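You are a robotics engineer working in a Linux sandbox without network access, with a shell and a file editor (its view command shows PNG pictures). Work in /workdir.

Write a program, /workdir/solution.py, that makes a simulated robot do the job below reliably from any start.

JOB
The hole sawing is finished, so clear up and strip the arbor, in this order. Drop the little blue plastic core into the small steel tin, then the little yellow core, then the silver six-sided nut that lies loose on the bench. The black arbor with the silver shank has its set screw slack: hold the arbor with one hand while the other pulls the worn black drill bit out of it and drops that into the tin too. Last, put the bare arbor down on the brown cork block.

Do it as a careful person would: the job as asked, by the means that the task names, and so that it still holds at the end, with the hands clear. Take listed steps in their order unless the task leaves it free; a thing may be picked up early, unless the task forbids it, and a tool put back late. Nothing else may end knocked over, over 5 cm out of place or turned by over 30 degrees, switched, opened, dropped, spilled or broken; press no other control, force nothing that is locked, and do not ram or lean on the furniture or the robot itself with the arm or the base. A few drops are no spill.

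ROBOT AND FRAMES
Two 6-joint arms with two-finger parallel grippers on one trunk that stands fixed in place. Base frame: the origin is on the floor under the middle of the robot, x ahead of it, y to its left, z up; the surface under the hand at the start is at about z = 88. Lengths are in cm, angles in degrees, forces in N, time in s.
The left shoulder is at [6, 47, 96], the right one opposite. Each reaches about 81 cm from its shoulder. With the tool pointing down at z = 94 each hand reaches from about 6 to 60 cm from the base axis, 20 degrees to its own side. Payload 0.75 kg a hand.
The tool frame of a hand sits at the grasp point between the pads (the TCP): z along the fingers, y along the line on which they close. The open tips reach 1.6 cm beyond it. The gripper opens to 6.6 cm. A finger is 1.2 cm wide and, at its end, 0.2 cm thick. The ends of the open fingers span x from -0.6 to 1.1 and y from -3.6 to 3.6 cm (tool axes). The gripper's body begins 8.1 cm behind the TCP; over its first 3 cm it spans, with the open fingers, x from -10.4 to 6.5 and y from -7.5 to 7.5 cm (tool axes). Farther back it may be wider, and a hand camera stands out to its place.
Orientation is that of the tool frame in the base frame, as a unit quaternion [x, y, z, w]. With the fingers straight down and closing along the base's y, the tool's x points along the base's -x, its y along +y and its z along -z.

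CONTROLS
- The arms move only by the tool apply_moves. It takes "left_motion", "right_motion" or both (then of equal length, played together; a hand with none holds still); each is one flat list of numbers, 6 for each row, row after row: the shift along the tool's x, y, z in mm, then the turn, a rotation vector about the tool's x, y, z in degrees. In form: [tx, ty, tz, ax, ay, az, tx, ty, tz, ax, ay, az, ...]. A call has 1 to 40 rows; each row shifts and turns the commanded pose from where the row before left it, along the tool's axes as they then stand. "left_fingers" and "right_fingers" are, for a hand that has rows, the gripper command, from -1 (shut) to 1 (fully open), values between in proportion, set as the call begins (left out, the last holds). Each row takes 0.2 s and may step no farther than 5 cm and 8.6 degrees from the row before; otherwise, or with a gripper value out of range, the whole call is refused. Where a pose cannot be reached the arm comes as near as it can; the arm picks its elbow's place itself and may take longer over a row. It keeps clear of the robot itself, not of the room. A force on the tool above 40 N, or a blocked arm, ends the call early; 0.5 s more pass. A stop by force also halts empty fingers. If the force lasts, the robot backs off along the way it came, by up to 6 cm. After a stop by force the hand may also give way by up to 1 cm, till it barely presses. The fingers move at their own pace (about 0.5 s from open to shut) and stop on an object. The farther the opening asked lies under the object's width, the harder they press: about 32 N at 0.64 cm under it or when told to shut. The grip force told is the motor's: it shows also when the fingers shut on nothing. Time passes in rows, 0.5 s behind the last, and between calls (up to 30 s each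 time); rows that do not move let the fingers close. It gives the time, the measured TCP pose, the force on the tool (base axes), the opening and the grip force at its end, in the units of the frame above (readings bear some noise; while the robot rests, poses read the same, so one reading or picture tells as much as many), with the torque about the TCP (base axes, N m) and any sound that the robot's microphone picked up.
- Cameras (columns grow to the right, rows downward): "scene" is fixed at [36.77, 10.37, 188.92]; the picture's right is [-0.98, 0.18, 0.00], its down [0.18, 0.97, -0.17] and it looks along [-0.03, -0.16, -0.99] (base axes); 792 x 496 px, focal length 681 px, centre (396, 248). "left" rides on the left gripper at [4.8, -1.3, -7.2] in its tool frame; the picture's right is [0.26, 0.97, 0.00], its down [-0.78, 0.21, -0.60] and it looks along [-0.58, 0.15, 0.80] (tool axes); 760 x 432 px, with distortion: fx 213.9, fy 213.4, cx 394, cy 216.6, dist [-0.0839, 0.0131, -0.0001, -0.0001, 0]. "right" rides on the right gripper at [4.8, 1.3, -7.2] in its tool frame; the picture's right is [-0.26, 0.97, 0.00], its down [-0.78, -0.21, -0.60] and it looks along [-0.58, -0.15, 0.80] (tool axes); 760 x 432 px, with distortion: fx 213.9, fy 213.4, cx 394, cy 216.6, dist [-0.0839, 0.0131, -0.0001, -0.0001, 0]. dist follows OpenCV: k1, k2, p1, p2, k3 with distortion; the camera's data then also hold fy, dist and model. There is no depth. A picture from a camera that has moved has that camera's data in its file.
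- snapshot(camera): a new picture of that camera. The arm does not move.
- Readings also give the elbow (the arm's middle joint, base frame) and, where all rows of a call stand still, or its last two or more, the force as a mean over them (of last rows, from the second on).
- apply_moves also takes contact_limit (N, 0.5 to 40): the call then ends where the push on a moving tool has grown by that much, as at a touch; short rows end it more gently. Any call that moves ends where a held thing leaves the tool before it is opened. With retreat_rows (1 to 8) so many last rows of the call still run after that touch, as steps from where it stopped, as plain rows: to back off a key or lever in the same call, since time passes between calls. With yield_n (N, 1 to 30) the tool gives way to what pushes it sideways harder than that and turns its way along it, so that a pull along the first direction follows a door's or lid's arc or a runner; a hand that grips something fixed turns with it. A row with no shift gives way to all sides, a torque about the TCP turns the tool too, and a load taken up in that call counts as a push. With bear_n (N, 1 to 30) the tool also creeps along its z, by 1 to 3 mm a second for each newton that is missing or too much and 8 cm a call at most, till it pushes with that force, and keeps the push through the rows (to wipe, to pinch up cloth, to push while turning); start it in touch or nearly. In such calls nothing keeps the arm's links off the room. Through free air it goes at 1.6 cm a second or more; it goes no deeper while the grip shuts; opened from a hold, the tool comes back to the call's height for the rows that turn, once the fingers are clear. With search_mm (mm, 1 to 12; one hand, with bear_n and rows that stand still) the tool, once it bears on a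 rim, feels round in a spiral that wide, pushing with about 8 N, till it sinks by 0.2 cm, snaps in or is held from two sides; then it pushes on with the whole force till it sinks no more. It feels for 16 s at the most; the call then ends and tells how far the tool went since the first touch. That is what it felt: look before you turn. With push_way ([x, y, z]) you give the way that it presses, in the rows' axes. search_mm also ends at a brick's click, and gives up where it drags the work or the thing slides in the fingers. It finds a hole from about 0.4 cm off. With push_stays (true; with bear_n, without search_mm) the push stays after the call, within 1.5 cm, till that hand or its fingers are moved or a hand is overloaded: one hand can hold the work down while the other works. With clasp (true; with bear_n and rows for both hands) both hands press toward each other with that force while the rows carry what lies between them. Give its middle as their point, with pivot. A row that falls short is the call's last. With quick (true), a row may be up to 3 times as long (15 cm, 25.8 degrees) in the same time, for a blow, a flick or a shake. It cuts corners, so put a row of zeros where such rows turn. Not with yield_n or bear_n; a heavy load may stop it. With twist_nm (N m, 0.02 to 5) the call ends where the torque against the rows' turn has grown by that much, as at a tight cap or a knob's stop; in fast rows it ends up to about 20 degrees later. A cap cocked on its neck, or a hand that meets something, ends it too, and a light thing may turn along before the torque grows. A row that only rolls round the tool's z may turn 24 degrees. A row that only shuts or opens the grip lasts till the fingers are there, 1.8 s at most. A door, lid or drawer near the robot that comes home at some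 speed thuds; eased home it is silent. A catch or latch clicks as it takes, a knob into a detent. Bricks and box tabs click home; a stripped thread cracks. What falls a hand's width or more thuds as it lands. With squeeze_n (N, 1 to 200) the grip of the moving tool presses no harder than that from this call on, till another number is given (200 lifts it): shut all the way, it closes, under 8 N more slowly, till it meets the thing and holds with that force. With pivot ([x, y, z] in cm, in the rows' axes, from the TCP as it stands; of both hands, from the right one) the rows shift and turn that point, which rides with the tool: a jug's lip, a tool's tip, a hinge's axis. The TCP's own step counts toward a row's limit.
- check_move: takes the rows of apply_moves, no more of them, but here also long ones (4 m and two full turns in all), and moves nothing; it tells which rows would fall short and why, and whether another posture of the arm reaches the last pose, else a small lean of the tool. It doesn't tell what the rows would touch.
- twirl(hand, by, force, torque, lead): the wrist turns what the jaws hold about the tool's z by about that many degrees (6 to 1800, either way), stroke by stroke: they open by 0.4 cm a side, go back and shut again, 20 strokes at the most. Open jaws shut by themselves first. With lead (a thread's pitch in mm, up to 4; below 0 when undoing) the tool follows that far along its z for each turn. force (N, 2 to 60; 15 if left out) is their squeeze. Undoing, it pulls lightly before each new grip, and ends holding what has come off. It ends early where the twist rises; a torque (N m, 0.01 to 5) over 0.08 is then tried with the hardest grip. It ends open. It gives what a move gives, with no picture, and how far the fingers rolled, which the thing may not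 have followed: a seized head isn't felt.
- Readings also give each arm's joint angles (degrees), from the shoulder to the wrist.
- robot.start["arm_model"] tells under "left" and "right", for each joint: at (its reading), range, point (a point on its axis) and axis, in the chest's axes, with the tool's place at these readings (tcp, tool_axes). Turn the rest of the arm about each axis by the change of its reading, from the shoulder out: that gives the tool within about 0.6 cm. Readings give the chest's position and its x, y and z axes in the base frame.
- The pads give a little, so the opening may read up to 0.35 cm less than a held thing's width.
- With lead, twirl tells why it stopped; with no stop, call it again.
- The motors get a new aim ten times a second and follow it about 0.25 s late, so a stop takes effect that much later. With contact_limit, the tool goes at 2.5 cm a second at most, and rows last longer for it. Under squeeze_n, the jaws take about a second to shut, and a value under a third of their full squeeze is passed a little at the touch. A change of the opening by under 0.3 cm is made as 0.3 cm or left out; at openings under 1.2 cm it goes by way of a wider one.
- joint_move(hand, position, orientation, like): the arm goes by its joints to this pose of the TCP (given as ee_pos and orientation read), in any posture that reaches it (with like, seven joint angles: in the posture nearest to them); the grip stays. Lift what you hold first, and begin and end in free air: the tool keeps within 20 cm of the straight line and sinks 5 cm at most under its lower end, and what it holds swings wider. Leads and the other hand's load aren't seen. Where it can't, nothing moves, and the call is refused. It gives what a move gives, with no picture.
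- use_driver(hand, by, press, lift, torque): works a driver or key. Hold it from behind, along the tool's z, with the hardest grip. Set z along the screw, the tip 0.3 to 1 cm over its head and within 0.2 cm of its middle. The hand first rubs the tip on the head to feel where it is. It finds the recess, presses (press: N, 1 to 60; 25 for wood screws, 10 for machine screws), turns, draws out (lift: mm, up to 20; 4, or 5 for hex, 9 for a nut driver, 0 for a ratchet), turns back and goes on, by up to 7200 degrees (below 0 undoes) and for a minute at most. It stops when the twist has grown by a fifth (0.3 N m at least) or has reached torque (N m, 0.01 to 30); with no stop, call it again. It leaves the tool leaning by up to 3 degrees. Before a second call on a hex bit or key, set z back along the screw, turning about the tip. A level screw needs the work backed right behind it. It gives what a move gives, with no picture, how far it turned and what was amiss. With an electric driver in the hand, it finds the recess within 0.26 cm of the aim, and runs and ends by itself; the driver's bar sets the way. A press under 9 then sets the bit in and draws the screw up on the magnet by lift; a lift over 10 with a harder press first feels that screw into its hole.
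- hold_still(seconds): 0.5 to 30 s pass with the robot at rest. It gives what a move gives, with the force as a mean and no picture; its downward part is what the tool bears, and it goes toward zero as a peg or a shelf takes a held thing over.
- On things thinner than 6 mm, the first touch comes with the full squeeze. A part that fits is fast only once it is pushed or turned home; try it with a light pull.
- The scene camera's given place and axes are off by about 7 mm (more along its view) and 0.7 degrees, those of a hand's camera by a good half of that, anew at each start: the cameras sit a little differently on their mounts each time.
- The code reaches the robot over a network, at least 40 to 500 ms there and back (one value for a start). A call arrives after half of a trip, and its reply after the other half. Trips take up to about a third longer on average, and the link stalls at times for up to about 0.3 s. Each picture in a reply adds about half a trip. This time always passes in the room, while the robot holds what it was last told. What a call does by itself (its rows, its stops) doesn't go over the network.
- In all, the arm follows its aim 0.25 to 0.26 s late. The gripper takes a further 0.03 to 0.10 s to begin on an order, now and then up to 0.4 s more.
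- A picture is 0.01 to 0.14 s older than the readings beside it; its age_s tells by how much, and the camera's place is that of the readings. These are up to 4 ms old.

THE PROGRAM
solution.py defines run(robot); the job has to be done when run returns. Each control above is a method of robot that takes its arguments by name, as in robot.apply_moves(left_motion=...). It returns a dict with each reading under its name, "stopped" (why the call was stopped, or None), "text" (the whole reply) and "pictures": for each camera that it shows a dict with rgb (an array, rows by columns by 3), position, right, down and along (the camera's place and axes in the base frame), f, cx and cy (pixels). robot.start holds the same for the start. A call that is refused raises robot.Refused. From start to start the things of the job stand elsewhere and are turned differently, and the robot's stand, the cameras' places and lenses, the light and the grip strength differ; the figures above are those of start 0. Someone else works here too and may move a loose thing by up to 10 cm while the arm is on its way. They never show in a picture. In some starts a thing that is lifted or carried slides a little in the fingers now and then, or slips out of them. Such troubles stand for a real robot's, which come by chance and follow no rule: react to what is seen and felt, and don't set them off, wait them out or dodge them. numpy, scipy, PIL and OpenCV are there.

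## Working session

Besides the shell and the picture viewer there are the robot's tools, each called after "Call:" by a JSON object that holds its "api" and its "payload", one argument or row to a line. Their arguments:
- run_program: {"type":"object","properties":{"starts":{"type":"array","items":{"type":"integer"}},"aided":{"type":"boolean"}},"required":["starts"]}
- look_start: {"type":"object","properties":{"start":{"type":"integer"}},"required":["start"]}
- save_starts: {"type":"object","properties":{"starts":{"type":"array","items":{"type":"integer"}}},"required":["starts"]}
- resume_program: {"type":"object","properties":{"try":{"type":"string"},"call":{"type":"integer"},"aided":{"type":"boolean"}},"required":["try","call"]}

Start 0 reads:
t: 0.0
left_ee_pos: [28.27, 6.56, 112.51]
left_orientation: [0.002, 1.0, 0.006, -0.004]
left_wrist_force: [-0.4, 1.2, -1.8]
left_moment: [-0.07, -0.04, 0.05]
left_width: 6.59
left_finger_force: 0.0
left_joint angles: [61.1, 27.9, 0.0, 36.9, 0.1, 116.0, 60.9]
left_elbow: [15.29, 30.1, 119.7]
right_ee_pos: [31.56, -27.46, 112.78]
right_orientation: [-0.001, 1.0, -0.003, -0.003]
right_wrist_force: [-0.2, 0.9, -0.1]
right_moment: [0.01, -0.02, 0.01]
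right_width: 6.59
right_finger_force: 0.1
right_joint angles: [37.4, -5.6, 0.0, 83.4, 0.0, 102.7, 37.3]
right_elbow: [8.39, -45.2, 126.41]
chest position: [-0.02, -0.01, 96.0]
chest axes: [[1.0, 0.0, 0.0], [0.0, 1.0, 0.0], [0.0, 0.0, 1.0]]
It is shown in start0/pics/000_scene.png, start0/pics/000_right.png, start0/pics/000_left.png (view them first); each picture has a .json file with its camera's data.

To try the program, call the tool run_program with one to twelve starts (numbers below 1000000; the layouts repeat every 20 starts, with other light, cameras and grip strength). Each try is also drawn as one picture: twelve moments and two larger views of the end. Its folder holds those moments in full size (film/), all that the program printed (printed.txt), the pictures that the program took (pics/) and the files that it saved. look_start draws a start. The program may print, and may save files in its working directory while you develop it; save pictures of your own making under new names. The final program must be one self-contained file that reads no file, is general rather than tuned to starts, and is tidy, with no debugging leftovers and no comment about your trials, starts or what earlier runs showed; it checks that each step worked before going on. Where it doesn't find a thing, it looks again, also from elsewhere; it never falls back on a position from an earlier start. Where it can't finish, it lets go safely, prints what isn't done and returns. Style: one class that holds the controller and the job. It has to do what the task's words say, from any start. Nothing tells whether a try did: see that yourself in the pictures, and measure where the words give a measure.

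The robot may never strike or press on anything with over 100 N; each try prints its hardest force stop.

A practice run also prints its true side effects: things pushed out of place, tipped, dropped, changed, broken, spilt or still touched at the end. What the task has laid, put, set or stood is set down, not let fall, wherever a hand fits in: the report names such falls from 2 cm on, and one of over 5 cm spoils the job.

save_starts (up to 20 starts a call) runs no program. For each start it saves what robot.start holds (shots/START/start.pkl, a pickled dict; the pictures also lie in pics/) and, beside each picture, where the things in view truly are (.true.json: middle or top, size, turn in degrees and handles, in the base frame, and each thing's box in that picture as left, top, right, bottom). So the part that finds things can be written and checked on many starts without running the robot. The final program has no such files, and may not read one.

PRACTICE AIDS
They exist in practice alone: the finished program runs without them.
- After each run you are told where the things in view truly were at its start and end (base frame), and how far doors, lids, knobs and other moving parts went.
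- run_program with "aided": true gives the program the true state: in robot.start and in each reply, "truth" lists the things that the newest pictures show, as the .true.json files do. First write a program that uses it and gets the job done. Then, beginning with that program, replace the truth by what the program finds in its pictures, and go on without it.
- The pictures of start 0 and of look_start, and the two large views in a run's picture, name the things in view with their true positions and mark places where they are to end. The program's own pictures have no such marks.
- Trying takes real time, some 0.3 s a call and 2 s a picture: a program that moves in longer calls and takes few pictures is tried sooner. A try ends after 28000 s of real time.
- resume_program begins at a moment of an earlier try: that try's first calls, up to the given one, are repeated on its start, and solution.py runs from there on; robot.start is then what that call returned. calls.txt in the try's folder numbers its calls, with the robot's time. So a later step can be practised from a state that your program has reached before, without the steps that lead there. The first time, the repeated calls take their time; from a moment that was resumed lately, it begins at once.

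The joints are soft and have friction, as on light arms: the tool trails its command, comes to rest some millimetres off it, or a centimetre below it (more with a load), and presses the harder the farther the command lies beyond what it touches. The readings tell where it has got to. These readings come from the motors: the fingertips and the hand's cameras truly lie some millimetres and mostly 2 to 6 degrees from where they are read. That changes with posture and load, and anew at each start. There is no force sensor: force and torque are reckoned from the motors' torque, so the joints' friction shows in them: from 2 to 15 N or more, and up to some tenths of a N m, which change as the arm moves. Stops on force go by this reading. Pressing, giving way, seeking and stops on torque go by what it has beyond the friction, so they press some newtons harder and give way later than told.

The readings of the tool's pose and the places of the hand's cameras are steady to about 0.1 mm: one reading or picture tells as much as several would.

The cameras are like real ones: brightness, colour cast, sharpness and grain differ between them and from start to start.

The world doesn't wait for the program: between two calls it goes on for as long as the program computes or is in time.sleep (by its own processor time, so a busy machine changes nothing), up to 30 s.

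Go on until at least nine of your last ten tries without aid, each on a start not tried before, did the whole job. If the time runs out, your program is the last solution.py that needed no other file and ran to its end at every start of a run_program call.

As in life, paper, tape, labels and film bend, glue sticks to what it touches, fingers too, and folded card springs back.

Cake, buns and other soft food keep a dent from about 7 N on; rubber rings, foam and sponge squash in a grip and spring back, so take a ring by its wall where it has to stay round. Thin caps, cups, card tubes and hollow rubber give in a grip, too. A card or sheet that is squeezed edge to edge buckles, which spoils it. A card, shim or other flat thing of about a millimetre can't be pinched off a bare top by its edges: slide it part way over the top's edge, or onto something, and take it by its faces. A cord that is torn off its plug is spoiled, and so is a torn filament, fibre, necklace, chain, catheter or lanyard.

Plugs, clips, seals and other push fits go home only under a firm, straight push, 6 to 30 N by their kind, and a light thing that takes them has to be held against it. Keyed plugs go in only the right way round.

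```bash
cd /workdir; ls -laR . | head -50; cat start0/pics/*.json; nproc; free -g; python3 -c "import cv2, scipy, numpy; print(cv2.__version__, scipy.__version__, numpy.__version__)"; python3 --version; pip list 2>/dev/null
```

```text
.:
total 16
drwxr-xr-x  4 agent agent 4096 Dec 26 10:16 .
drwxr-xr-x 22 root  root  4096 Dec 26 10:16 ..
drwxr-xr-x  2 agent agent 4096 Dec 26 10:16 pics
drwxr-xr-x  3 agent agent 4096 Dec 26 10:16 start0

./pics:
total 8
drwxr-xr-x 2 agent agent 4096 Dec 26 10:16 .
drwxr-xr-x 4 agent agent 4096 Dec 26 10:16 ..

./start0:
total 12
drwxr-xr-x 3 agent agent 4096 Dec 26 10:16 .
drwxr-xr-x 4 agent agent 4096 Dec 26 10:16 ..
drwxr-xr-x 2 agent agent 4096 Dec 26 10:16 pics

./start0/pics:
total 1532
drwxr-xr-x 2 agent agent   4096 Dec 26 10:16 .
drwxr-xr-x 3 agent agent   4096 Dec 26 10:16 ..
-rw-r--r-- 1 agent agent    272 Jan  1  1970 000_left.json
-rw-r--r-- 1 agent agent 397983 Jan  1  1970 000_left.png
-rw-r--r-- 1 agent agent    279 Jan  1  1970 000_right.json
-rw-r--r-- 1 agent agent 508457 Jan  1  1970 000_right.png
-rw-r--r-- 1 agent agent    196 Jan  1  1970 000_scene.json
-rw-r--r-- 1 agent agent 633553 Jan  1  1970 000_scene.png
{"position": [23.47, 5.2, 119.8], "right": [-0.2537, 0.9672, 0.0133], "down": [0.7806, 0.1965, 0.5934], "along": [0.5712, 0.161, -0.8048], "f": 213.9, "cx": 394.0, "cy": 216.6, "fy": 213.4, "dist": [-0.0839, 0.0131, -0.0001, -0.0001, 0], "model": "radial", "age_s": 0.029}{"position": [26.78, -26.22, 120.05], "right": [0.2542, 0.9671, -0.0073], "down": [0.7797, -0.2005, 0.5931], "along": [0.5722, -0.1564, -0.8051], "f": 213.9, "cx": 394.0, "cy": 216.6, "fy": 213.4, "dist": [-0.0839, 0.0131, -0.0001, -0.0001, 0], "model": "radial", "age_s": 0.028}{"position": [36.77, 10.37, 188.92], "right": [-0.9833, 0.1822,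 0.0], "down": [0.1797, 0.9697, -0.1655], "along": [-0.0301, -0.1627, -0.9862], "f": 681.4, "cx": 396.0, "cy": 248.0, "age_s": 0.051}2
               total        used        free      shared  buff/cache   available
Mem:               3           0           3           0           0           3
Swap:              0           0           0
4.12.0 1.16.1 2.3.5
Python 3.13.15
```

View /workdir/start0/pics/000_scene.png

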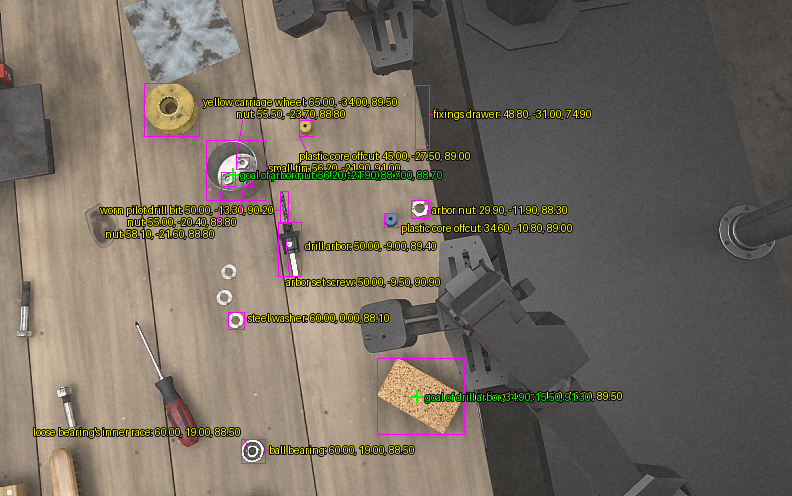

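View /workdir/start0/pics/000_left.png

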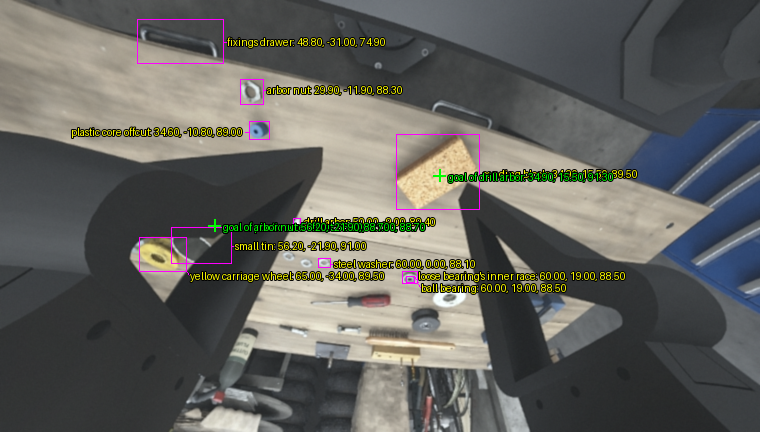

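View /workdir/start0/pics/000_right.png

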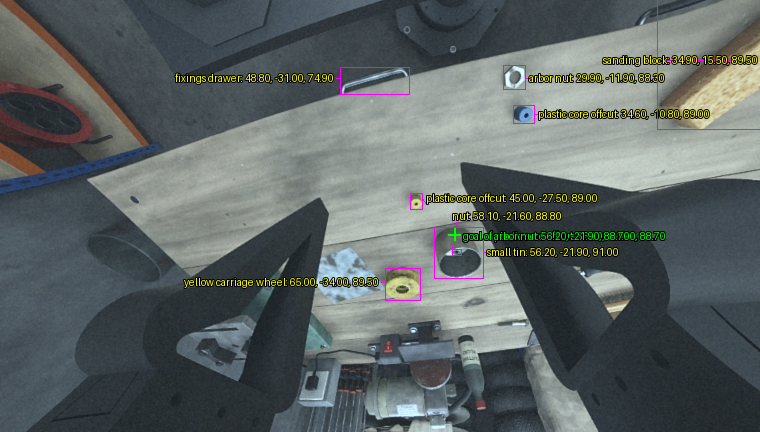

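Call:
{"api": "save_starts", "payload": {
  "starts": [0,1,2,3,4,5,6,7,8,9,10,11,12,13,14,15,16,17,18,19]
}}

```text
shots/0: start.pkl, pics/000_scene.true.json, pics/000_right.true.json, pics/000_left.true.json
shots/1: start.pkl, pics/000_scene.true.json, pics/000_right.true.json, pics/000_left.true.json
shots/2: start.pkl, pics/000_scene.true.json, pics/000_right.true.json, pics/000_left.true.json
shots/3: start.pkl, pics/000_scene.true.json, pics/000_right.true.json, pics/000_left.true.json
shots/4: start.pkl, pics/000_scene.true.json, pics/000_right.true.json, pics/000_left.true.json
shots/5: start.pkl, pics/000_scene.true.json, pics/000_right.true.json, pics/000_left.true.json
shots/6: start.pkl, pics/000_scene.true.json, pics/000_right.true.json, pics/000_left.true.json
shots/7: start.pkl, pics/000_scene.true.json, pics/000_right.true.json, pics/000_left.true.json
shots/8: start.pkl, pics/000_scene.true.json, pics/000_right.true.json, pics/000_left.true.json
shots/9: start.pkl, pics/000_scene.true.json, pics/000_right.true.json, pics/000_left.true.json
shots/10: start.pkl, pics/000_scene.true.json, pics/000_right.true.json, pics/000_left.true.json
shots/11: start.pkl, pics/000_scene.true.json, pics/000_right.true.json, pics/000_left.true.json
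shots/12: start.pkl, pics/000_scene.true.json, pics/000_right.true.json, pics/000_left.true.json
shots/13: start.pkl, pics/000_scene.true.json, pics/000_right.true.json, pics/000_left.true.json
shots/14: start.pkl, pics/000_scene.true.json, pics/000_right.true.json, pics/000_left.true.json
shots/15: start.pkl, pics/000_scene.true.json, pics/000_right.true.json, pics/000_left.true.json
shots/16: start.pkl, pics/000_scene.true.json, pics/000_right.true.json, pics/000_left.true.json
shots/17: start.pkl, pics/000_scene.true.json, pics/000_right.true.json, pics/000_left.true.json
shots/18: start.pkl, pics/000_scene.true.json, pics/000_right.true.json, pics/000_left.true.json
shots/19: start.pkl, pics/000_scene.true.json, pics/000_right.true.json, pics/000_left.true.json
```

```bash
cd /workdir; ls shots/0 shots/0/pics; python3 -c "
import json,pickle
for t in json.load(open('shots/0/pics/000_scene.true.json')) if isinstance(json.load(open('shots/0/pics/000_scene.true.json')),list) else [json.load(open('shots/0/pics/000_scene.true.json'))]: print(t)
s=pickle.load(open('shots/0/start.pkl','rb'))
for k,v in s.items():
    if k=='pictures':
        for c,p in v.items(): print(c,{a:(b if a!='rgb' else b.shape) for a,b in p.items()})
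    else: print(k,':',v)
"
```

```text
shots/0:
pics
start.pkl

shots/0/pics:
000_left.json
000_left.png
000_left.true.json
000_right.json
000_right.png
000_right.true.json
000_scene.json
000_scene.png
000_scene.true.json
{'time_s': 0.0, 'things': [{'name': 'plastic core offcut', 'centre': [34.6, -10.8, 89.0], 'size': [1.9, 1.9, 2.0], 'yaw': 109.0, 'tilt': 0, 'foot_top_z': [88.0, 90.0], 'box': [384, 213, 397, 227]}, {'name': 'small tin', 'centre': [56.2, -21.9, 91.0], 'size': [7.6, 7.6, 6.0], 'yaw': 9.0, 'tilt': 0, 'foot_top_z': [88.0, 94.0], 'box': [206, 140, 265, 200]}, {'name': 'plastic core offcut', 'centre': [45.0, -27.5, 89.0], 'size': [1.9, 1.9, 2.0], 'yaw': 12.0, 'tilt': 0, 'foot_top_z': [88.0, 90.0], 'box': [299, 120, 313, 136]}, {'name': 'arbor nut', 'centre': [29.9, -11.9, 88.3], 'size': [2.8, 2.4, 0.7], 'yaw': -174.0, 'tilt': 0, 'foot_top_z': [88.0, 88.7], 'box': [411, 200, 428, 218]}, {'name': 'drill arbor', 'centre': [50.0, -9.0, 89.4], 'size': [3.1, 3.6, 8.1], 'yaw': 0.0, 'tilt': 78, 'foot_top_z': [86.8, 92.0], 'box': [278, 222, 301, 276]}, {'name': 'worn pilot drill bit', 'centre': [50.0, -13.3, 90.2], 'size': [0.6, 0.6, 8.8], 'yaw': 0.0, 'tilt': 80, 'foot_top_z': [89.2, 91.3], 'box': [280, 191, 288, 223]}, {'name': 'sanding block', 'centre': [34.9, 15.5, 89.5], 'size': [11.0, 6.2, 3.0], 'yaw': 140.0, 'tilt': 0, 'foot_top_z': [88.0, 91.0], 'box': [377, 358, 464, 434]}, {'name': 'arbor set screw', 'centre': [50.0, -9.5, 90.9], 'moves': 'turns', 'axis': [0.0, 0.21, 0.98], 'pivot': [50.0, -9.8, 89.7], 'now': 540.0, 'shut_open': [0.0, 540.0], 'box': [286, 241, 293, 247]}, {'name': 'nut', 'centre': [55.5, -23.7, 88.8], 'size': [1.9, 1.6, 0.8], 'yaw': 49.0, 'tilt': 0, 'foot_top_z': [88.4, 89.2], 'box': [236, 157, 249, 169]}, {'name': 'nut', 'centre': [55.0, -20.4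, 88.8], 'size': [1.9, 1.6, 0.8], 'yaw': 29.0, 'tilt': 0, 'foot_top_z': [88.4, 89.2], 'box': [243, 176, 252, 186]}, {'name': 'nut', 'centre': [58.1, -21.6, 88.8], 'size': [1.9, 1.6, 0.8], 'yaw': 9.0, 'tilt': 0, 'foot_top_z': [88.4, 89.2], 'box': [221, 172, 235, 186]}, {'name': 'steel washer', 'centre': [60.0, 0.0, 88.1], 'size': [2.4, 2.4, 0.2], 'yaw': -90.0, 'tilt': 0, 'foot_top_z': [88.0, 88.2], 'box': [228, 312, 244, 329]}, {'name': 'yellow carriage wheel', 'centre': [65.0, -34.0, 89.5], 'size': [7.6, 7.6, 3.0], 'yaw': 0.0, 'tilt': 0, 'foot_top_z': [88.0, 91.0], 'box': [144, 83, 199, 136]}, {'name': 'ball bearing', 'centre': [60.0, 19.0, 88.5], 'size': [3.2, 3.2, 1.0], 'yaw': -90.0, 'tilt': 0, 'foot_top_z': [88.0, 89.0], 'box': [241, 439, 265, 463]}, {'name': "loose bearing's inner race", 'centre': [60.0, 19.0, 88.5], 'moves': 'turns', 'axis': [0.0, 0.0, 1.0], 'pivot': [60.0, 19.0, 88.0], 'now': -0.0, 'shut_open': [0.0, 360.0], 'box': [247, 445, 259, 457]}, {'name': 'fixings drawer', 'centre': [48.8, -31.0, 74.9], 'handles': [[25.9, -31.0, 75.5]], 'moves': 'slides', 'axis': [-1.0, 0.0, 0.0], 'now': 0.0, 'shut_open': [0.0, 34.0], 'box': [415, 85, 429, 149]}]}
stopped : None
text : t: 0.0
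left_ee_pos: [28.27, 6.56, 112.51]
left_orientation: [0.002, 1.0, 0.006, -0.004]
left_wrist_force: [-0.4, 1.2, -1.8]
left_moment: [-0.07, -0.04, 0.05]
left_width: 6.59
left_finger_force: 0.0
left_joint angles: [61.1, 27.9, 0.0, 36.9, 0.1, 116.0, 60.9]
left_elbow: [15.29, 30.1, 119.7]
right_ee_pos: [31.56, -27.46, 112.78]
right_orientation: [-0.001, 1.0, -0.003, -0.003]
right_wrist_force: [-0.2, 0.9, -0.1]
right_moment: [0.01, -0.02, 0.01]
right_width: 6.59
right_finger_force: 0.1
right_joint angles: [37.4, -5.6, 0.0, 83.4, 0.0, 102.7, 37.3]
right_elbow: [8.39, -45.2, 126.41]
chest position: [-0.02, -0.01, 96.0]
chest axes: [[1.0, 0.0, 0.0], [0.0, 1.0, 0.0], [0.0, 0.0, 1.0]]
t : 0.0
left_ee_pos : [28.27, 6.56, 112.51]
left_orientation : [0.002, 1.0, 0.006, -0.004]
left_wrist_force : [-0.4, 1.2, -1.8]
left_moment : [-0.07, -0.04, 0.05]
left_width : 6.59
left_finger_force : 0.0
left_joint angles : [61.1, 27.9, 0.0, 36.9, 0.1, 116.0, 60.9]
left_elbow : [15.29, 30.1, 119.7]
right_ee_pos : [31.56, -27.46, 112.78]
right_orientation : [-0.001, 1.0, -0.003, -0.003]
right_wrist_force : [-0.2, 0.9, -0.1]
right_moment : [0.01, -0.02, 0.01]
right_width : 6.59
right_finger_force : 0.1
right_joint angles : [37.4, -5.6, 0.0, 83.4, 0.0, 102.7, 37.3]
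right_elbow : [8.39, -45.2, 126.41]
chest position : [-0.02, -0.01, 96.0]
chest axes : [[1.0, 0.0, 0.0], [0.0, 1.0, 0.0], [0.0, 0.0, 1.0]]
scene {'position': array([ 36.77,  10.37, 188.92]), 'right': array([-0.9833,  0.1822,  0.    ]), 'down': array([ 0.1797,  0.9697, -0.1655]), 'along': array([-0.0301, -0.1627, -0.9862]), 'f': 681.4, 'cx': 396.0, 'cy': 248.0, 'age_s': 0.051, 'rgb': (496, 792, 3)}
right {'position': array([ 26.78, -26.22, 120.05]), 'right': array([ 0.2542,  0.9671, -0.0073]), 'down': array([ 0.7797, -0.2005,  0.5931]), 'along': array([ 0.5722, -0.1564, -0.8051]), 'f': 213.9, 'cx': 394.0, 'cy': 216.6, 'fy': 213.4, 'dist': array([-0.0839,  0.0131, -0.0001, -0.0001,  0.    ]), 'model': 'radial', 'age_s': 0.028, 'rgb': (432, 760, 3)}
left {'position': array([ 23.47,   5.2 , 119.8 ]), 'right': array([-0.2537,  0.9672,  0.0133]), 'down': array([0.7806, 0.1965, 0.5934]), 'along': array([ 0.5712,  0.161 , -0.8048]), 'f': 213.9, 'cx': 394.0, 'cy': 216.6, 'fy': 213.4, 'dist': array([-0.0839,  0.0131, -0.0001, -0.0001,  0.    ]), 'model': 'radial', 'age_s': 0.029, 'rgb': (432, 760, 3)}
arm_model : {'left': {'at': [61.09, 27.9, 0.0, 36.95, 0.14, 116.0, 60.95], 'range': [[-175.0, 175.0], [-104.0, 70.0], [0.0, 0.0], [2.0, 178.0], [-175.0, 175.0], [-105.0, 126.0], [-175.0, 175.0]], 'point': [[6.0, 47.0, -4.81], [6.0, 47.0, 0.0], [6.0, 47.0, 0.0], [15.33, 30.1, 23.73], [24.08, 14.26, 32.23], [28.45, 6.33, 36.48], [28.36, 6.46, 26.01]], 'axis': [[0.0, 0.0, -1.0], [0.8754, 0.4834, 0.0], [0.0, 0.0, 0.0], [0.8754, 0.4834, 0.0], [-0.4375, 0.7924, -0.4251], [0.8759, 0.4825, -0.0021], [0.009, -0.0119, 0.9999]], 'slides': [False, False, False, False, False, False, False], 'tcp': [28.28, 6.57, 16.51], 'tool_axes': [[-1.0, 0.0028, 0.0083], [0.0029, 0.9999, 0.0119], [-0.0082, 0.0119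, -0.9999]]}, 'right': {'at': [37.37, -5.56, 0.0, 83.42, 0.01, 102.69, 37.26], 'range': [[-175.0, 175.0], [-104.0, 70.0], [0.0, 0.0], [2.0, 178.0], [-175.0, 175.0], [-105.0, 126.0], [-175.0, 175.0]], 'point': [[6.0, -47.0, -4.8], [6.0, -47.0, 0.0], [6.0, -47.0, 0.0], [8.4, -45.17, 30.44], [23.94, -33.3, 34.64], [31.71, -27.36, 36.74], [31.63, -27.42, 26.27]], 'axis': [[0.0, 0.0, 1.0], [-0.607, 0.7947, 0.0], [0.0, 0.0, 0.0], [-0.607, 0.7947, 0.0], [0.777, 0.5934, 0.2103], [-0.607, 0.7947, 0.0002], [-0.0078, -0.0057, -1.0]], 'slides': [False, False, False, False, False, False, False], 'tcp': [31.56, -27.48, 16.77], 'tool_axes': [[-1.0, -0.0011, 0.007], [-0.0012, 1.0, -0.0057], [-0.007, -0.0057, -1.0]]}}
```

```bash
cd /workdir; python3 -c "
import json,pickle
for i in range(20):
    s=pickle.load(open(f'shots/{i}/start.pkl','rb'))
    seen={}
    for c in ['scene','left','right']:
        for t in json.load(open(f'shots/{i}/pics/000_{c}.true.json'))['things']:
            seen.setdefault((t['name'],tuple(t['centre'])),[t,[]])[1].append(c[0])
    print('==',i,s['left_ee_pos'],s['right_ee_pos'],s['chest position'],s['pictures']['scene']['position'],s['pictures']['scene']['f'],s['pictures']['left']['f'])
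    for (n,c),(t,cs) in seen.items():
        if n in ('plastic core offcut','small tin','arbor nut','drill arbor','worn pilot drill bit','sanding block','arbor set screw'): print('   ',n,c,t.get('size'),t.get('yaw'),t.get('tilt'),t.get('axis',''),''.join(cs))
    print('    others',[(n,c) for (n,c) in seen if n not in ('plastic core offcut','small tin','arbor nut','drill arbor','worn pilot drill bit','sanding block','arbor set screw','nut')])
"
python3 -c "
from PIL import Image
for k in range(5):
    M=Image.new('RGB',(1584,992))
    for j in range(4):
        M.paste(Image.open(f'/workdir/shots/{k*4+j}/pics/000_scene.png'),((j%2)*792,(j//2)*496))
    M.save(f'/tmp/m{k}.png')
"
```

```text
== 0 [28.27, 6.56, 112.51] [31.56, -27.46, 112.78] [-0.02, -0.01, 96.0] [ 36.77  10.37 188.92] 681.4 213.9
    plastic core offcut (34.6, -10.8, 89.0) [1.9, 1.9, 2.0] 109.0 0  slr
    small tin (56.2, -21.9, 91.0) [7.6, 7.6, 6.0] 9.0 0  slr
    plastic core offcut (45.0, -27.5, 89.0) [1.9, 1.9, 2.0] 12.0 0  slr
    arbor nut (29.9, -11.9, 88.3) [2.8, 2.4, 0.7] -174.0 0  slr
    drill arbor (50.0, -9.0, 89.4) [3.1, 3.6, 8.1] 0.0 78  slr
    worn pilot drill bit (50.0, -13.3, 90.2) [0.6, 0.6, 8.8] 0.0 80  slr
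    sanding block (34.9, 15.5, 89.5) [11.0, 6.2, 3.0] 140.0 0  slr
    arbor set screw (50.0, -9.5, 90.9) None None None [0.0, 0.21, 0.98] slr
    others [('steel washer', (60.0, 0.0, 88.1)), ('yellow carriage wheel', (65.0, -34.0, 89.5)), ('ball bearing', (60.0, 19.0, 88.5)), ("loose bearing's inner race", (60.0, 19.0, 88.5)), ('fixings drawer', (48.8, -31.0, 74.9))]
== 1 [29.58, 19.53, 114.95] [27.37, -9.68, 112.62] [-0.03, -0.01, 96.0] [ 19.45  30.2  191.21] 522.8 213.9
    plastic core offcut (29.5, -10.3, 89.0) [1.9, 1.9, 2.0] -113.0 0  slr
    small tin (49.9, -11.7, 91.0) [7.6, 7.6, 6.0] -98.0 0  slr
    plastic core offcut (39.2, -0.7, 89.0) [1.9, 1.9, 2.0] -7.0 0  slr
    arbor nut (25.8, 7.1, 88.3) [2.8, 2.4, 0.7] 6.0 0  slr
    drill arbor (45.0, 6.0, 89.4) [3.1, 3.6, 8.1] 0.0 78  slr
    worn pilot drill bit (45.0, 1.7, 90.2) [0.6, 0.6, 8.8] 0.0 80  slr
    sanding block (37.2, 36.1, 89.5) [11.0, 6.2, 3.0] 28.0 0  slr
    others [('steel washer', (55.0, 15.0, 88.1)), ('steel washer', (56.2, 11.3, 88.1)), ('steel washer', (55.0, 7.6, 88.1)), ("loose bearing's inner race", (55.0, 34.0, 88.5)), ('ball bearing', (55.0, 34.0, 88.5)), ('yellow carriage wheel', (60.0, -19.0, 89.5)), ('fixings drawer', (43.8, -16.0, 74.9))]
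== 2 [28.53, 5.51, 112.59] [28.56, -20.95, 112.66] [0.0, -0.01, 96.0] [ 47.34  11.03 185.  ] 614.8 213.9
    plastic core offcut (43.2, -17.6, 89.0) [1.9, 1.9, 2.0] -140.0 0  slr
    small tin (56.6, -23.5, 91.0) [7.6, 7.6, 6.0] 108.0 0  slr
    plastic core offcut (39.0, -7.7, 89.0) [1.9, 1.9, 2.0] 116.0 0  slr
    arbor nut (48.3, 0.7, 88.3) [2.8, 2.4, 0.7] -150.0 0  slr
    drill arbor (50.0, -9.0, 89.4) [3.1, 3.6, 8.1] 0.0 78  slr
    worn pilot drill bit (50.0, -13.3, 90.2) [0.6, 0.6, 8.8] 0.0 80  slr
    sanding block (44.9, 15.5, 89.5) [11.0, 6.2, 3.0] 177.0 0  slr
    others [('steel washer', (60.0, 0.0, 88.1)), ("loose bearing's inner race", (60.0, 19.0, 88.5)), ('ball bearing', (60.0, 19.0, 88.5)), ('steel washer', (61.2, -3.7, 88.1)), ('steel washer', (60.0, -7.4, 88.1)), ('fixings drawer', (48.8, -31.0, 74.9))]
== 3 [39.69, 46.96, 112.27] [31.09, -17.01, 112.65] [-0.01, 0.01, 96.0] [ 46.04  24.73 200.15] 644.4 213.9
    plastic core offcut (29.3, -2.8, 89.0) [1.9, 1.9, 2.0] -25.0 0  slr
    small tin (53.4, -30.1, 91.0) [7.6, 7.6, 6.0] -133.0 0  slr
    plastic core offcut (54.0, -8.6, 89.0) [1.9, 1.9, 2.0] 78.0 0  slr
    arbor nut (44.7, -7.9, 88.3) [2.8, 2.4, 0.7] -89.0 0  slr
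    drill arbor (50.0, -9.0, 89.4) [3.1, 3.6, 8.1] 0.0 78  slr
    worn pilot drill bit (50.0, -13.3, 90.2) [0.6, 0.6, 8.8] 0.0 80  slr
    sanding block (42.5, 21.2, 89.5) [11.0, 6.2, 3.0] 153.0 0  slr
    others [('press ram', (65.0, 55.0, 109.9)), ('press lever', (72.6, 49.7, 119.3)), ('white carriage wheel', (62.0, 29.0, 89.5)), ('steel washer', (60.0, -7.4, 88.1)), ('steel washer', (61.2, -3.7, 88.1)), ('steel washer', (60.0, 0.0, 88.1)), ("loose bearing's inner race", (60.0, 19.0, 88.5))]
== 4 [25.79, 13.36, 112.65] [27.13, -10.2, 112.59] [0.0, 0.01, 96.0] [ 57.21   5.66 188.3 ] 611.1 213.9
    plastic core offcut (23.8, -8.1, 89.0) [1.9, 1.9, 2.0] -58.0 0  slr
    small tin (52.2, -17.8, 91.0) [7.6, 7.6, 6.0] -76.0 0  slr
    plastic core offcut (45.7, 4.0, 89.0) [1.9, 1.9, 2.0] 101.0 0  slr
    arbor nut (39.0, 3.5, 88.3) [2.8, 2.4, 0.7] -96.0 0  slr
    drill arbor (45.0, -4.0, 89.4) [3.1, 3.6, 8.1] 0.0 78  slr
    worn pilot drill bit (45.0, -8.3, 90.2) [0.6, 0.6, 8.8] 0.0 80  slr
    sanding block (42.5, 25.1, 89.5) [11.0, 6.2, 3.0] 30.0 0  slr
    arbor set screw (45.0, -4.5, 90.9) None None None [0.0, 0.21, 0.98] slr
    others [('steel washer', (55.0, -2.4, 88.1)), ('steel washer', (55.0, 5.0, 88.1)), ('steel washer', (56.2, 1.3, 88.1)), ('ball bearing', (55.0, 24.0, 88.5)), ("loose bearing's inner race", (55.0, 24.0, 88.5))]
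== 5 [28.47, 5.7, 112.57] [28.7, -20.76, 112.69] [0.01, -0.01, 96.01] [ 44.32  -4.45 185.61] 681.4 213.9
    plastic core offcut (29.2, -21.6, 89.0) [1.9, 1.9, 2.0] 64.0 0  slr
    small tin (53.2, -23.5, 91.0) [7.6, 7.6, 6.0] 13.0 0  slr
    plastic core offcut (34.9, -5.2, 89.0) [1.9, 1.9, 2.0] 172.0 0  slr
    arbor nut (32.4, -13.3, 88.3) [2.8, 2.4, 0.7] -115.0 0  slr
    drill arbor (50.0, -9.0, 89.4) [3.1, 3.6, 8.1] 0.0 78  slr
    worn pilot drill bit (50.0, -13.3, 90.2) [0.6, 0.6, 8.8] 0.0 80  slr
    sanding block (48.5, 2.0, 89.5) [11.0, 6.2, 3.0] 8.0 0  slr
    arbor set screw (50.0, -9.5, 90.9) None None None [0.0, 0.21, 0.98] slr
    others [('steel washer', (60.0, 0.0, 88.1)), ("loose bearing's inner race", (60.0, 19.0, 88.5)), ('ball bearing', (60.0, 19.0, 88.5)), ('steel washer', (61.2, -3.7, 88.1)), ('steel washer', (60.0, -7.4, 88.1))]
== 6 [28.35, 6.34, 112.57] [26.38, -12.12, 112.64] [-0.0, 0.01, 96.0] [ 51.1   19.86 183.25] 623.9 213.9
    plastic core offcut (30.7, -13.2, 89.0) [1.9, 1.9, 2.0] -97.0 0  slr
    small tin (50.0, -21.1, 91.0) [7.6, 7.6, 6.0] 19.0 0  slr
    plastic core offcut (44.6, 3.8, 89.0) [1.9, 1.9, 2.0] 161.0 0  slr
    arbor nut (39.0, -4.8, 88.3) [2.8, 2.4, 0.7] 169.0 0  slr
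    drill arbor (45.0, -4.0, 89.4) [3.1, 3.6, 8.1] 0.0 78  slr
    worn pilot drill bit (45.0, -8.3, 90.2) [0.6, 0.6, 8.8] 0.0 80  slr
    sanding block (39.2, 18.3, 89.5) [11.0, 6.2, 3.0] 168.0 0  slr
    others [('steel washer', (55.0, 5.0, 88.1)), ('steel washer', (55.0, -2.4, 88.1)), ('steel washer', (56.2, 1.3, 88.1)), ("loose bearing's inner race", (55.0, 24.0, 88.5)), ('ball bearing', (55.0, 24.0, 88.5)), ('fixings drawer', (43.8, -26.0, 74.9))]
== 7 [27.28, 10.02, 112.62] [31.29, -16.64, 112.64] [0.01, -0.01, 96.0] [ 28.84   2.97 188.61] 550.7 213.9
    plastic core offcut (37.6, -1.3, 89.0) [1.9, 1.9, 2.0] -128.0 0  slr
    small tin (47.9, -22.4, 91.0) [7.6, 7.6, 6.0] 115.0 0  slr
    plastic core offcut (38.6, -6.0, 89.0) [1.9, 1.9, 2.0] 110.0 0  slr
    arbor nut (26.2, 2.4, 88.3) [2.8, 2.4, 0.7] 4.0 0  slr
    drill arbor (45.0, -4.0, 89.4) [3.1, 3.6, 8.1] 0.0 78  slr
    worn pilot drill bit (45.0, -8.3, 90.2) [0.6, 0.6, 8.8] 0.0 80  slr
    sanding block (48.8, 14.4, 89.5) [11.0, 6.2, 3.0] -35.0 0  slr
    others [('steel washer', (55.0, -2.4, 88.1)), ('steel washer', (55.0, 5.0, 88.1)), ('yellow carriage wheel', (60.0, -29.0, 89.5)), ('steel washer', (56.2, 1.3, 88.1)), ("loose bearing's inner race", (55.0, 24.0, 88.5)), ('ball bearing', (55.0, 24.0, 88.5)), ('fixings drawer', (43.8, -26.0, 74.9))]
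== 8 [27.51, 9.3, 112.59] [26.97, -10.69, 112.59] [0.02, -0.01, 96.01] [ 50.79   3.91 189.77] 555.6 213.9
    plastic core offcut (30.9, -7.5, 89.0) [1.9, 1.9, 2.0] 83.0 0  slr
    small tin (57.1, -12.0, 91.0) [7.6, 7.6, 6.0] -121.0 0  slr
    plastic core offcut (40.5, 7.5, 89.0) [1.9, 1.9, 2.0] 107.0 0  slr
    arbor nut (36.0, -3.3, 88.3) [2.8, 2.4, 0.7] -22.0 0  slr
    drill arbor (50.0, 1.0, 89.4) [3.1, 3.6, 8.1] 0.0 78  slr
    worn pilot drill bit (50.0, -3.3, 90.2) [0.6, 0.6, 8.8] 0.0 80  slr
    sanding block (33.4, 25.1, 89.5) [11.0, 6.2, 3.0] 79.0 0  slr
    others [('steel washer', (60.0, 10.0, 88.1)), ('steel washer', (60.0, 2.6, 88.1)), ('steel washer', (61.2, 6.3, 88.1)), ('fixings drawer', (48.8, -21.0, 74.9))]
== 9 [26.72, 11.36, 112.59] [30.96, -17.16, 112.64] [-0.01, 0.01, 95.99] [ 69.    27.74 217.68] 681.4 213.9
    plastic core offcut (29.5, -11.1, 89.0) [1.9, 1.9, 2.0] 68.0 0  slr
    small tin (53.7, -20.3, 91.0) [7.6, 7.6, 6.0] -168.0 0  slr
    plastic core offcut (45.6, -0.1, 89.0) [1.9, 1.9, 2.0] 78.0 0  slr
    arbor nut (37.9, 10.4, 88.3) [2.8, 2.4, 0.7] -77.0 0  slr
    drill arbor (50.0, 1.0, 89.4) [3.1, 3.6, 8.1] 0.0 78  slr
    worn pilot drill bit (50.0, -3.3, 90.2) [0.6, 0.6, 8.8] 0.0 80  slr
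    sanding block (37.6, 21.4, 89.5) [11.0, 6.2, 3.0] -123.0 0  slr
    others [('steel washer', (60.0, 10.0, 88.1)), ('yellow carriage wheel', (65.0, -24.0, 89.5)), ('steel washer', (60.0, 2.6, 88.1)), ('fixings drawer', (48.8, -21.0, 74.9)), ('steel washer', (61.2, 6.3, 88.1)), ('ball bearing', (60.0, 29.0, 88.5))]
== 10 [26.76, 11.33, 112.61] [29.96, -18.91, 116.06] [0.01, 0.0, 95.99] [ 55.59   7.68 189.55] 681.4 213.9
    plastic core offcut (42.2, -15.6, 89.0) [1.9, 1.9, 2.0] 134.0 0  slr
    small tin (53.9, -20.2, 91.0) [7.6, 7.6, 6.0] 129.0 0  slr
    plastic core offcut (35.2, -11.4, 89.0) [1.9, 1.9, 2.0] -109.0 0  slr
    arbor nut (30.4, 4.6, 88.3) [2.8, 2.4, 0.7] 56.0 0  slr
    drill arbor (50.0, 1.0, 89.4) [3.1, 3.6, 8.1] 0.0 78  slr
    worn pilot drill bit (50.0, -3.3, 90.2) [0.6, 0.6, 8.8] 0.0 80  slr
    sanding block (36.6, 24.0, 89.5) [11.0, 6.2, 3.0] -135.0 0  slr
    arbor set screw (50.0, 0.5, 90.9) None None None [0.0, 0.21, 0.98] slr
    others [('steel washer', (60.0, 10.0, 88.1)), ('steel washer', (60.0, 2.6, 88.1)), ('steel washer', (61.2, 6.3, 88.1)), ('yellow carriage wheel', (65.0, -24.0, 89.5)), ("loose bearing's inner race", (60.0, 29.0, 88.5))]
== 11 [29.64, 19.49, 112.74] [30.03, -46.99, 115.81] [-0.0, -0.01, 95.99] [6.987e+01 1.800e-01 1.876e+02] 594.0 213.9
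    plastic core offcut (29.9, 4.8, 89.0) [1.9, 1.9, 2.0] 68.0 0  slr
    small tin (61.7, -7.8, 91.0) [7.6, 7.6, 6.0] 108.0 0  slr
    plastic core offcut (45.0, 12.8, 89.0) [1.9, 1.9, 2.0] -96.0 0  slr
    arbor nut (33.7, 15.6, 88.3) [2.8, 2.4, 0.7] 138.0 0  slr
    drill arbor (45.0, 6.0, 89.4) [3.1, 3.6, 8.1] 0.0 78  slr
    worn pilot drill bit (45.0, 1.7, 90.2) [0.6, 0.6, 8.8] 0.0 80  slr
    sanding block (38.3, 26.9, 89.5) [11.0, 6.2, 3.0] 158.0 0  slr
    arbor set screw (45.0, 5.5, 90.9) None None None [0.0, 0.21, 0.98] slr
    others [('countersink chuck', (60.0, -56.0, 114.4)), ('drill vice handle', (60.0, -44.1, 102.6)), ('drill quill', (60.0, -56.0, 126.5)), ('drill vice jaw', (60.0, -50.5, 102.2)), ('steel washer', (55.0, 15.0, 88.1)), ('steel washer', (56.2, 11.3, 88.1)), ('steel washer', (55.0, 7.6, 88.1)), ('ball bearing', (55.0, 34.0, 88.5))]
== 12 [28.65, 4.59, 112.75] [29.35, -19.79, 112.8] [-0.0, -0.01, 96.02] [ 63.34   3.84 224.81] 681.4 213.9
    plastic core offcut (29.6, -21.6, 89.0) [1.9, 1.9, 2.0] 53.0 0  slr
    small tin (49.9, -26.0, 91.0) [7.6, 7.6, 6.0] 68.0 0  slr
    plastic core offcut (26.1, -1.7, 89.0) [1.9, 1.9, 2.0] 16.0 0  slr
    arbor nut (37.2, -12.3, 88.3) [2.8, 2.4, 0.7] -24.0 0  slr
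    drill arbor (45.0, -4.0, 89.4) [3.1, 3.6, 8.1] 0.0 78  slr
    worn pilot drill bit (45.0, -8.3, 90.2) [0.6, 0.6, 8.8] 0.0 80  slr
    sanding block (40.7, 26.4, 89.5) [11.0, 6.2, 3.0] -44.0 0  slr
    arbor set screw (45.0, -4.5, 90.9) None None None [0.0, 0.21, 0.98] slr
    others [('steel washer', (55.0, 5.0, 88.1)), ('steel washer', (55.0, -2.4, 88.1)), ('steel washer', (56.2, 1.3, 88.1)), ('yellow carriage wheel', (60.0, -29.0, 89.5)), ("loose bearing's inner race", (55.0, 24.0, 88.5))]
== 13 [39.69, 46.96, 112.24] [30.0, -18.8, 112.71] [0.01, -0.01, 96.01] [ 60.45  28.5  195.19] 668.6 213.9
    plastic core offcut (48.1, -18.9, 89.0) [1.9, 1.9, 2.0] -16.0 0  slr
    small tin (54.4, -32.2, 91.0) [7.6, 7.6, 6.0] -174.0 0  slr
    plastic core offcut (56.0, -14.2, 89.0) [1.9, 1.9, 2.0] -79.0 0  slr
    arbor nut (36.3, 6.2, 88.3) [2.8, 2.4, 0.7] 63.0 0  slr
    drill arbor (50.0, -9.0, 89.4) [3.1, 3.6, 8.1] 0.0 78  slr
    worn pilot drill bit (50.0, -13.3, 90.2) [0.6, 0.6, 8.8] 0.0 80  slr
    sanding block (52.1, 13.6, 89.5) [11.0, 6.2, 3.0] -74.0 0  slr
    others [('press ram', (65.0, 55.0, 109.9)), ('press lever', (72.6, 49.7, 119.3)), ('steel washer', (60.0, -7.4, 88.1)), ('ball bearing', (60.0, 19.0, 88.5)), ("loose bearing's inner race", (60.0, 19.0, 88.5)), ('steel washer', (61.2, -3.7, 88.1)), ('steel washer', (60.0, 0.0, 88.1))]
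== 14 [28.59, 5.34, 112.51] [28.77, -20.71, 112.71] [-0.01, 0.01, 95.98] [ 38.53  29.02 218.13] 681.4 213.9
    plastic core offcut (23.5, -17.0, 89.0) [1.9, 1.9, 2.0] -97.0 0  slr
    small tin (50.0, -24.5, 91.0) [7.6, 7.6, 6.0] 165.0 0  slr
    plastic core offcut (40.5, 0.7, 89.0) [1.9, 1.9, 2.0] 115.0 0  slr
    arbor nut (24.1, 10.4, 88.3) [2.8, 2.4, 0.7] -9.0 0  slr
    drill arbor (45.0, -4.0, 89.4) [3.1, 3.6, 8.1] 0.0 78  slr
    worn pilot drill bit (45.0, -8.3, 90.2) [0.6, 0.6, 8.8] 0.0 80  slr
    sanding block (34.8, 8.9, 89.5) [11.0, 6.2, 3.0] -5.0 0  slr
    others [('steel washer', (55.0, 5.0, 88.1)), ('steel washer', (55.0, -2.4, 88.1)), ('steel washer', (56.2, 1.3, 88.1)), ('ball bearing', (55.0, 24.0, 88.5)), ("loose bearing's inner race", (55.0, 24.0, 88.5)), ('yellow carriage wheel', (60.0, -29.0, 89.5))]
== 15 [26.62, 11.64, 112.62] [25.68, -13.54, 115.85] [0.01, -0.02, 96.0] [ 54.63 -13.25 185.41] 541.8 213.9
    plastic core offcut (36.0, 2.4, 89.0) [1.9, 1.9, 2.0] -6.0 0  slr
    small tin (61.4, -16.2, 91.0) [7.6, 7.6, 6.0] -72.0 0  slr
    plastic core offcut (50.2, -2.4, 89.0) [1.9, 1.9, 2.0] -156.0 0  slr
    arbor nut (46.1, -1.9, 88.3) [2.8, 2.4, 0.7] 5.0 0  slr
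    drill arbor (55.0, -4.0, 89.4) [3.1, 3.6, 8.1] 0.0 78  slr
    worn pilot drill bit (55.0, -8.3, 90.2) [0.6, 0.6, 8.8] 0.0 80  slr
    sanding block (54.9, 11.1, 89.5) [11.0, 6.2, 3.0] -164.0 0  slr
    others []
== 16 [39.67, 47.04, 112.22] [29.55, -19.58, 112.66] [0.02, 0.0, 96.0] [ 40.34  23.97 198.14] 681.4 213.9
    plastic core offcut (31.1, -24.0, 89.0) [1.9, 1.9, 2.0] -163.0 0  slr
    small tin (49.3, -25.9, 91.0) [7.6, 7.6, 6.0] -113.0 0  slr
    plastic core offcut (33.4, -8.3, 89.0) [1.9, 1.9, 2.0] -52.0 0  slr
    arbor nut (29.0, 0.8, 88.3) [2.8, 2.4, 0.7] 93.0 0  slr
    drill arbor (45.0, -9.0, 89.4) [3.1, 3.6, 8.1] 0.0 78  slr
    worn pilot drill bit (45.0, -13.3, 90.2) [0.6, 0.6, 8.8] 0.0 80  slr
    sanding block (34.3, 23.1, 89.5) [11.0, 6.2, 3.0] 31.0 0  slr
    arbor set screw (45.0, -9.5, 90.9) None None None [0.0, 0.21, 0.98] slr
    others [('press ram', (60.0, 55.0, 109.9)), ('press lever', (67.6, 49.7, 119.3)), ('steel washer', (55.0, -7.4, 88.1)), ('steel washer', (56.2, -3.7, 88.1)), ('ball bearing', (55.0, 19.0, 88.5)), ("loose bearing's inner race", (55.0, 19.0, 88.5))]
== 17 [25.74, 13.43, 112.65] [28.43, -6.01, 112.54] [-0.01, -0.01, 96.01] [ 48.42  14.   185.31] 648.5 213.9
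    plastic core offcut (29.8, 3.5, 89.0) [1.9, 1.9, 2.0] -96.0 0  slr
    small tin (51.8, -5.8, 91.0) [7.6, 7.6, 6.0] 97.0 0  slr
    plastic core offcut (40.6, -0.7, 89.0) [1.9, 1.9, 2.0] 60.0 0  slr
    arbor nut (33.1, 13.2, 88.3) [2.8, 2.4, 0.7] 15.0 0  slr
    drill arbor (45.0, 6.0, 89.4) [3.1, 3.6, 8.1] 0.0 78  slr
    worn pilot drill bit (45.0, 1.7, 90.2) [0.6, 0.6, 8.8] 0.0 80  slr
    sanding block (44.2, 25.2, 89.5) [11.0, 6.2, 3.0] -99.0 0  slr
    arbor set screw (45.0, 5.5, 90.9) None None None [0.0, 0.21, 0.98] slr
    others [('steel washer', (55.0, 7.6, 88.1)), ('steel washer', (55.0, 15.0, 88.1)), ('steel washer', (56.2, 11.3, 88.1)), ('yellow carriage wheel', (60.0, -19.0, 89.5)), ('fixings drawer', (43.8, -16.0, 74.9))]
== 18 [28.24, 6.81, 112.53] [31.01, -28.08, 112.74] [-0.01, 0.0, 95.99] [ 62.33 -12.06 185.14] 555.8 213.9
    plastic core offcut (29.5, -18.0, 89.0) [1.9, 1.9, 2.0] -14.0 0  slr
    small tin (51.8, -25.9, 91.0) [7.6, 7.6, 6.0] 159.0 0  slr
    plastic core offcut (33.8, -11.2, 89.0) [1.9, 1.9, 2.0] -153.0 0  slr
    arbor nut (31.5, 4.9, 88.3) [2.8, 2.4, 0.7] -147.0 0  slr
    drill arbor (45.0, -14.0, 89.4) [3.1, 3.6, 8.1] 0.0 78  slr
    worn pilot drill bit (45.0, -18.3, 90.2) [0.6, 0.6, 8.8] 0.0 80  slr
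    sanding block (32.3, 17.3, 89.5) [11.0, 6.2, 3.0] 25.0 0  slr
    others [("loose bearing's inner race", (55.0, 14.0, 88.5)), ('ball bearing', (55.0, 14.0, 88.5)), ('steel washer', (55.0, -12.4, 88.1)), ('steel washer', (55.0, -5.0, 88.1)), ('yellow carriage wheel', (60.0, -39.0, 89.5)), ('steel washer', (56.2, -8.7, 88.1))]
== 19 [29.74, 19.31, 112.69] [27.08, -10.5, 112.67] [0.01, 0.01, 95.98] [ 57.73  10.1  184.65] 681.4 213.9
    plastic core offcut (35.2, 14.3, 89.0) [1.9, 1.9, 2.0] -144.0 0  slr
    small tin (54.9, -13.2, 91.0) [7.6, 7.6, 6.0] -89.0 0  slr
    plastic core offcut (47.9, -8.1, 89.0) [1.9, 1.9, 2.0] 5.0 0  slr
    arbor nut (47.7, 15.5, 88.3) [2.8, 2.4, 0.7] -140.0 0  slr
    drill arbor (50.0, 6.0, 89.4) [3.1, 3.6, 8.1] 0.0 78  slr
    worn pilot drill bit (50.0, 1.7, 90.2) [0.6, 0.6, 8.8] 0.0 80  slr
    sanding block (34.2, 23.2, 89.5) [11.0, 6.2, 3.0] -145.0 0  slr
    arbor set screw (50.0, 5.5, 90.9) None None None [0.0, 0.21, 0.98] slr
    others [('steel washer', (60.0, 15.0, 88.1)), ('steel washer', (60.0, 7.6, 88.1)), ('steel washer', (61.2, 11.3, 88.1)), ("loose bearing's inner race", (60.0, 34.0, 88.5)), ('ball bearing', (60.0, 34.0, 88.5))]
```

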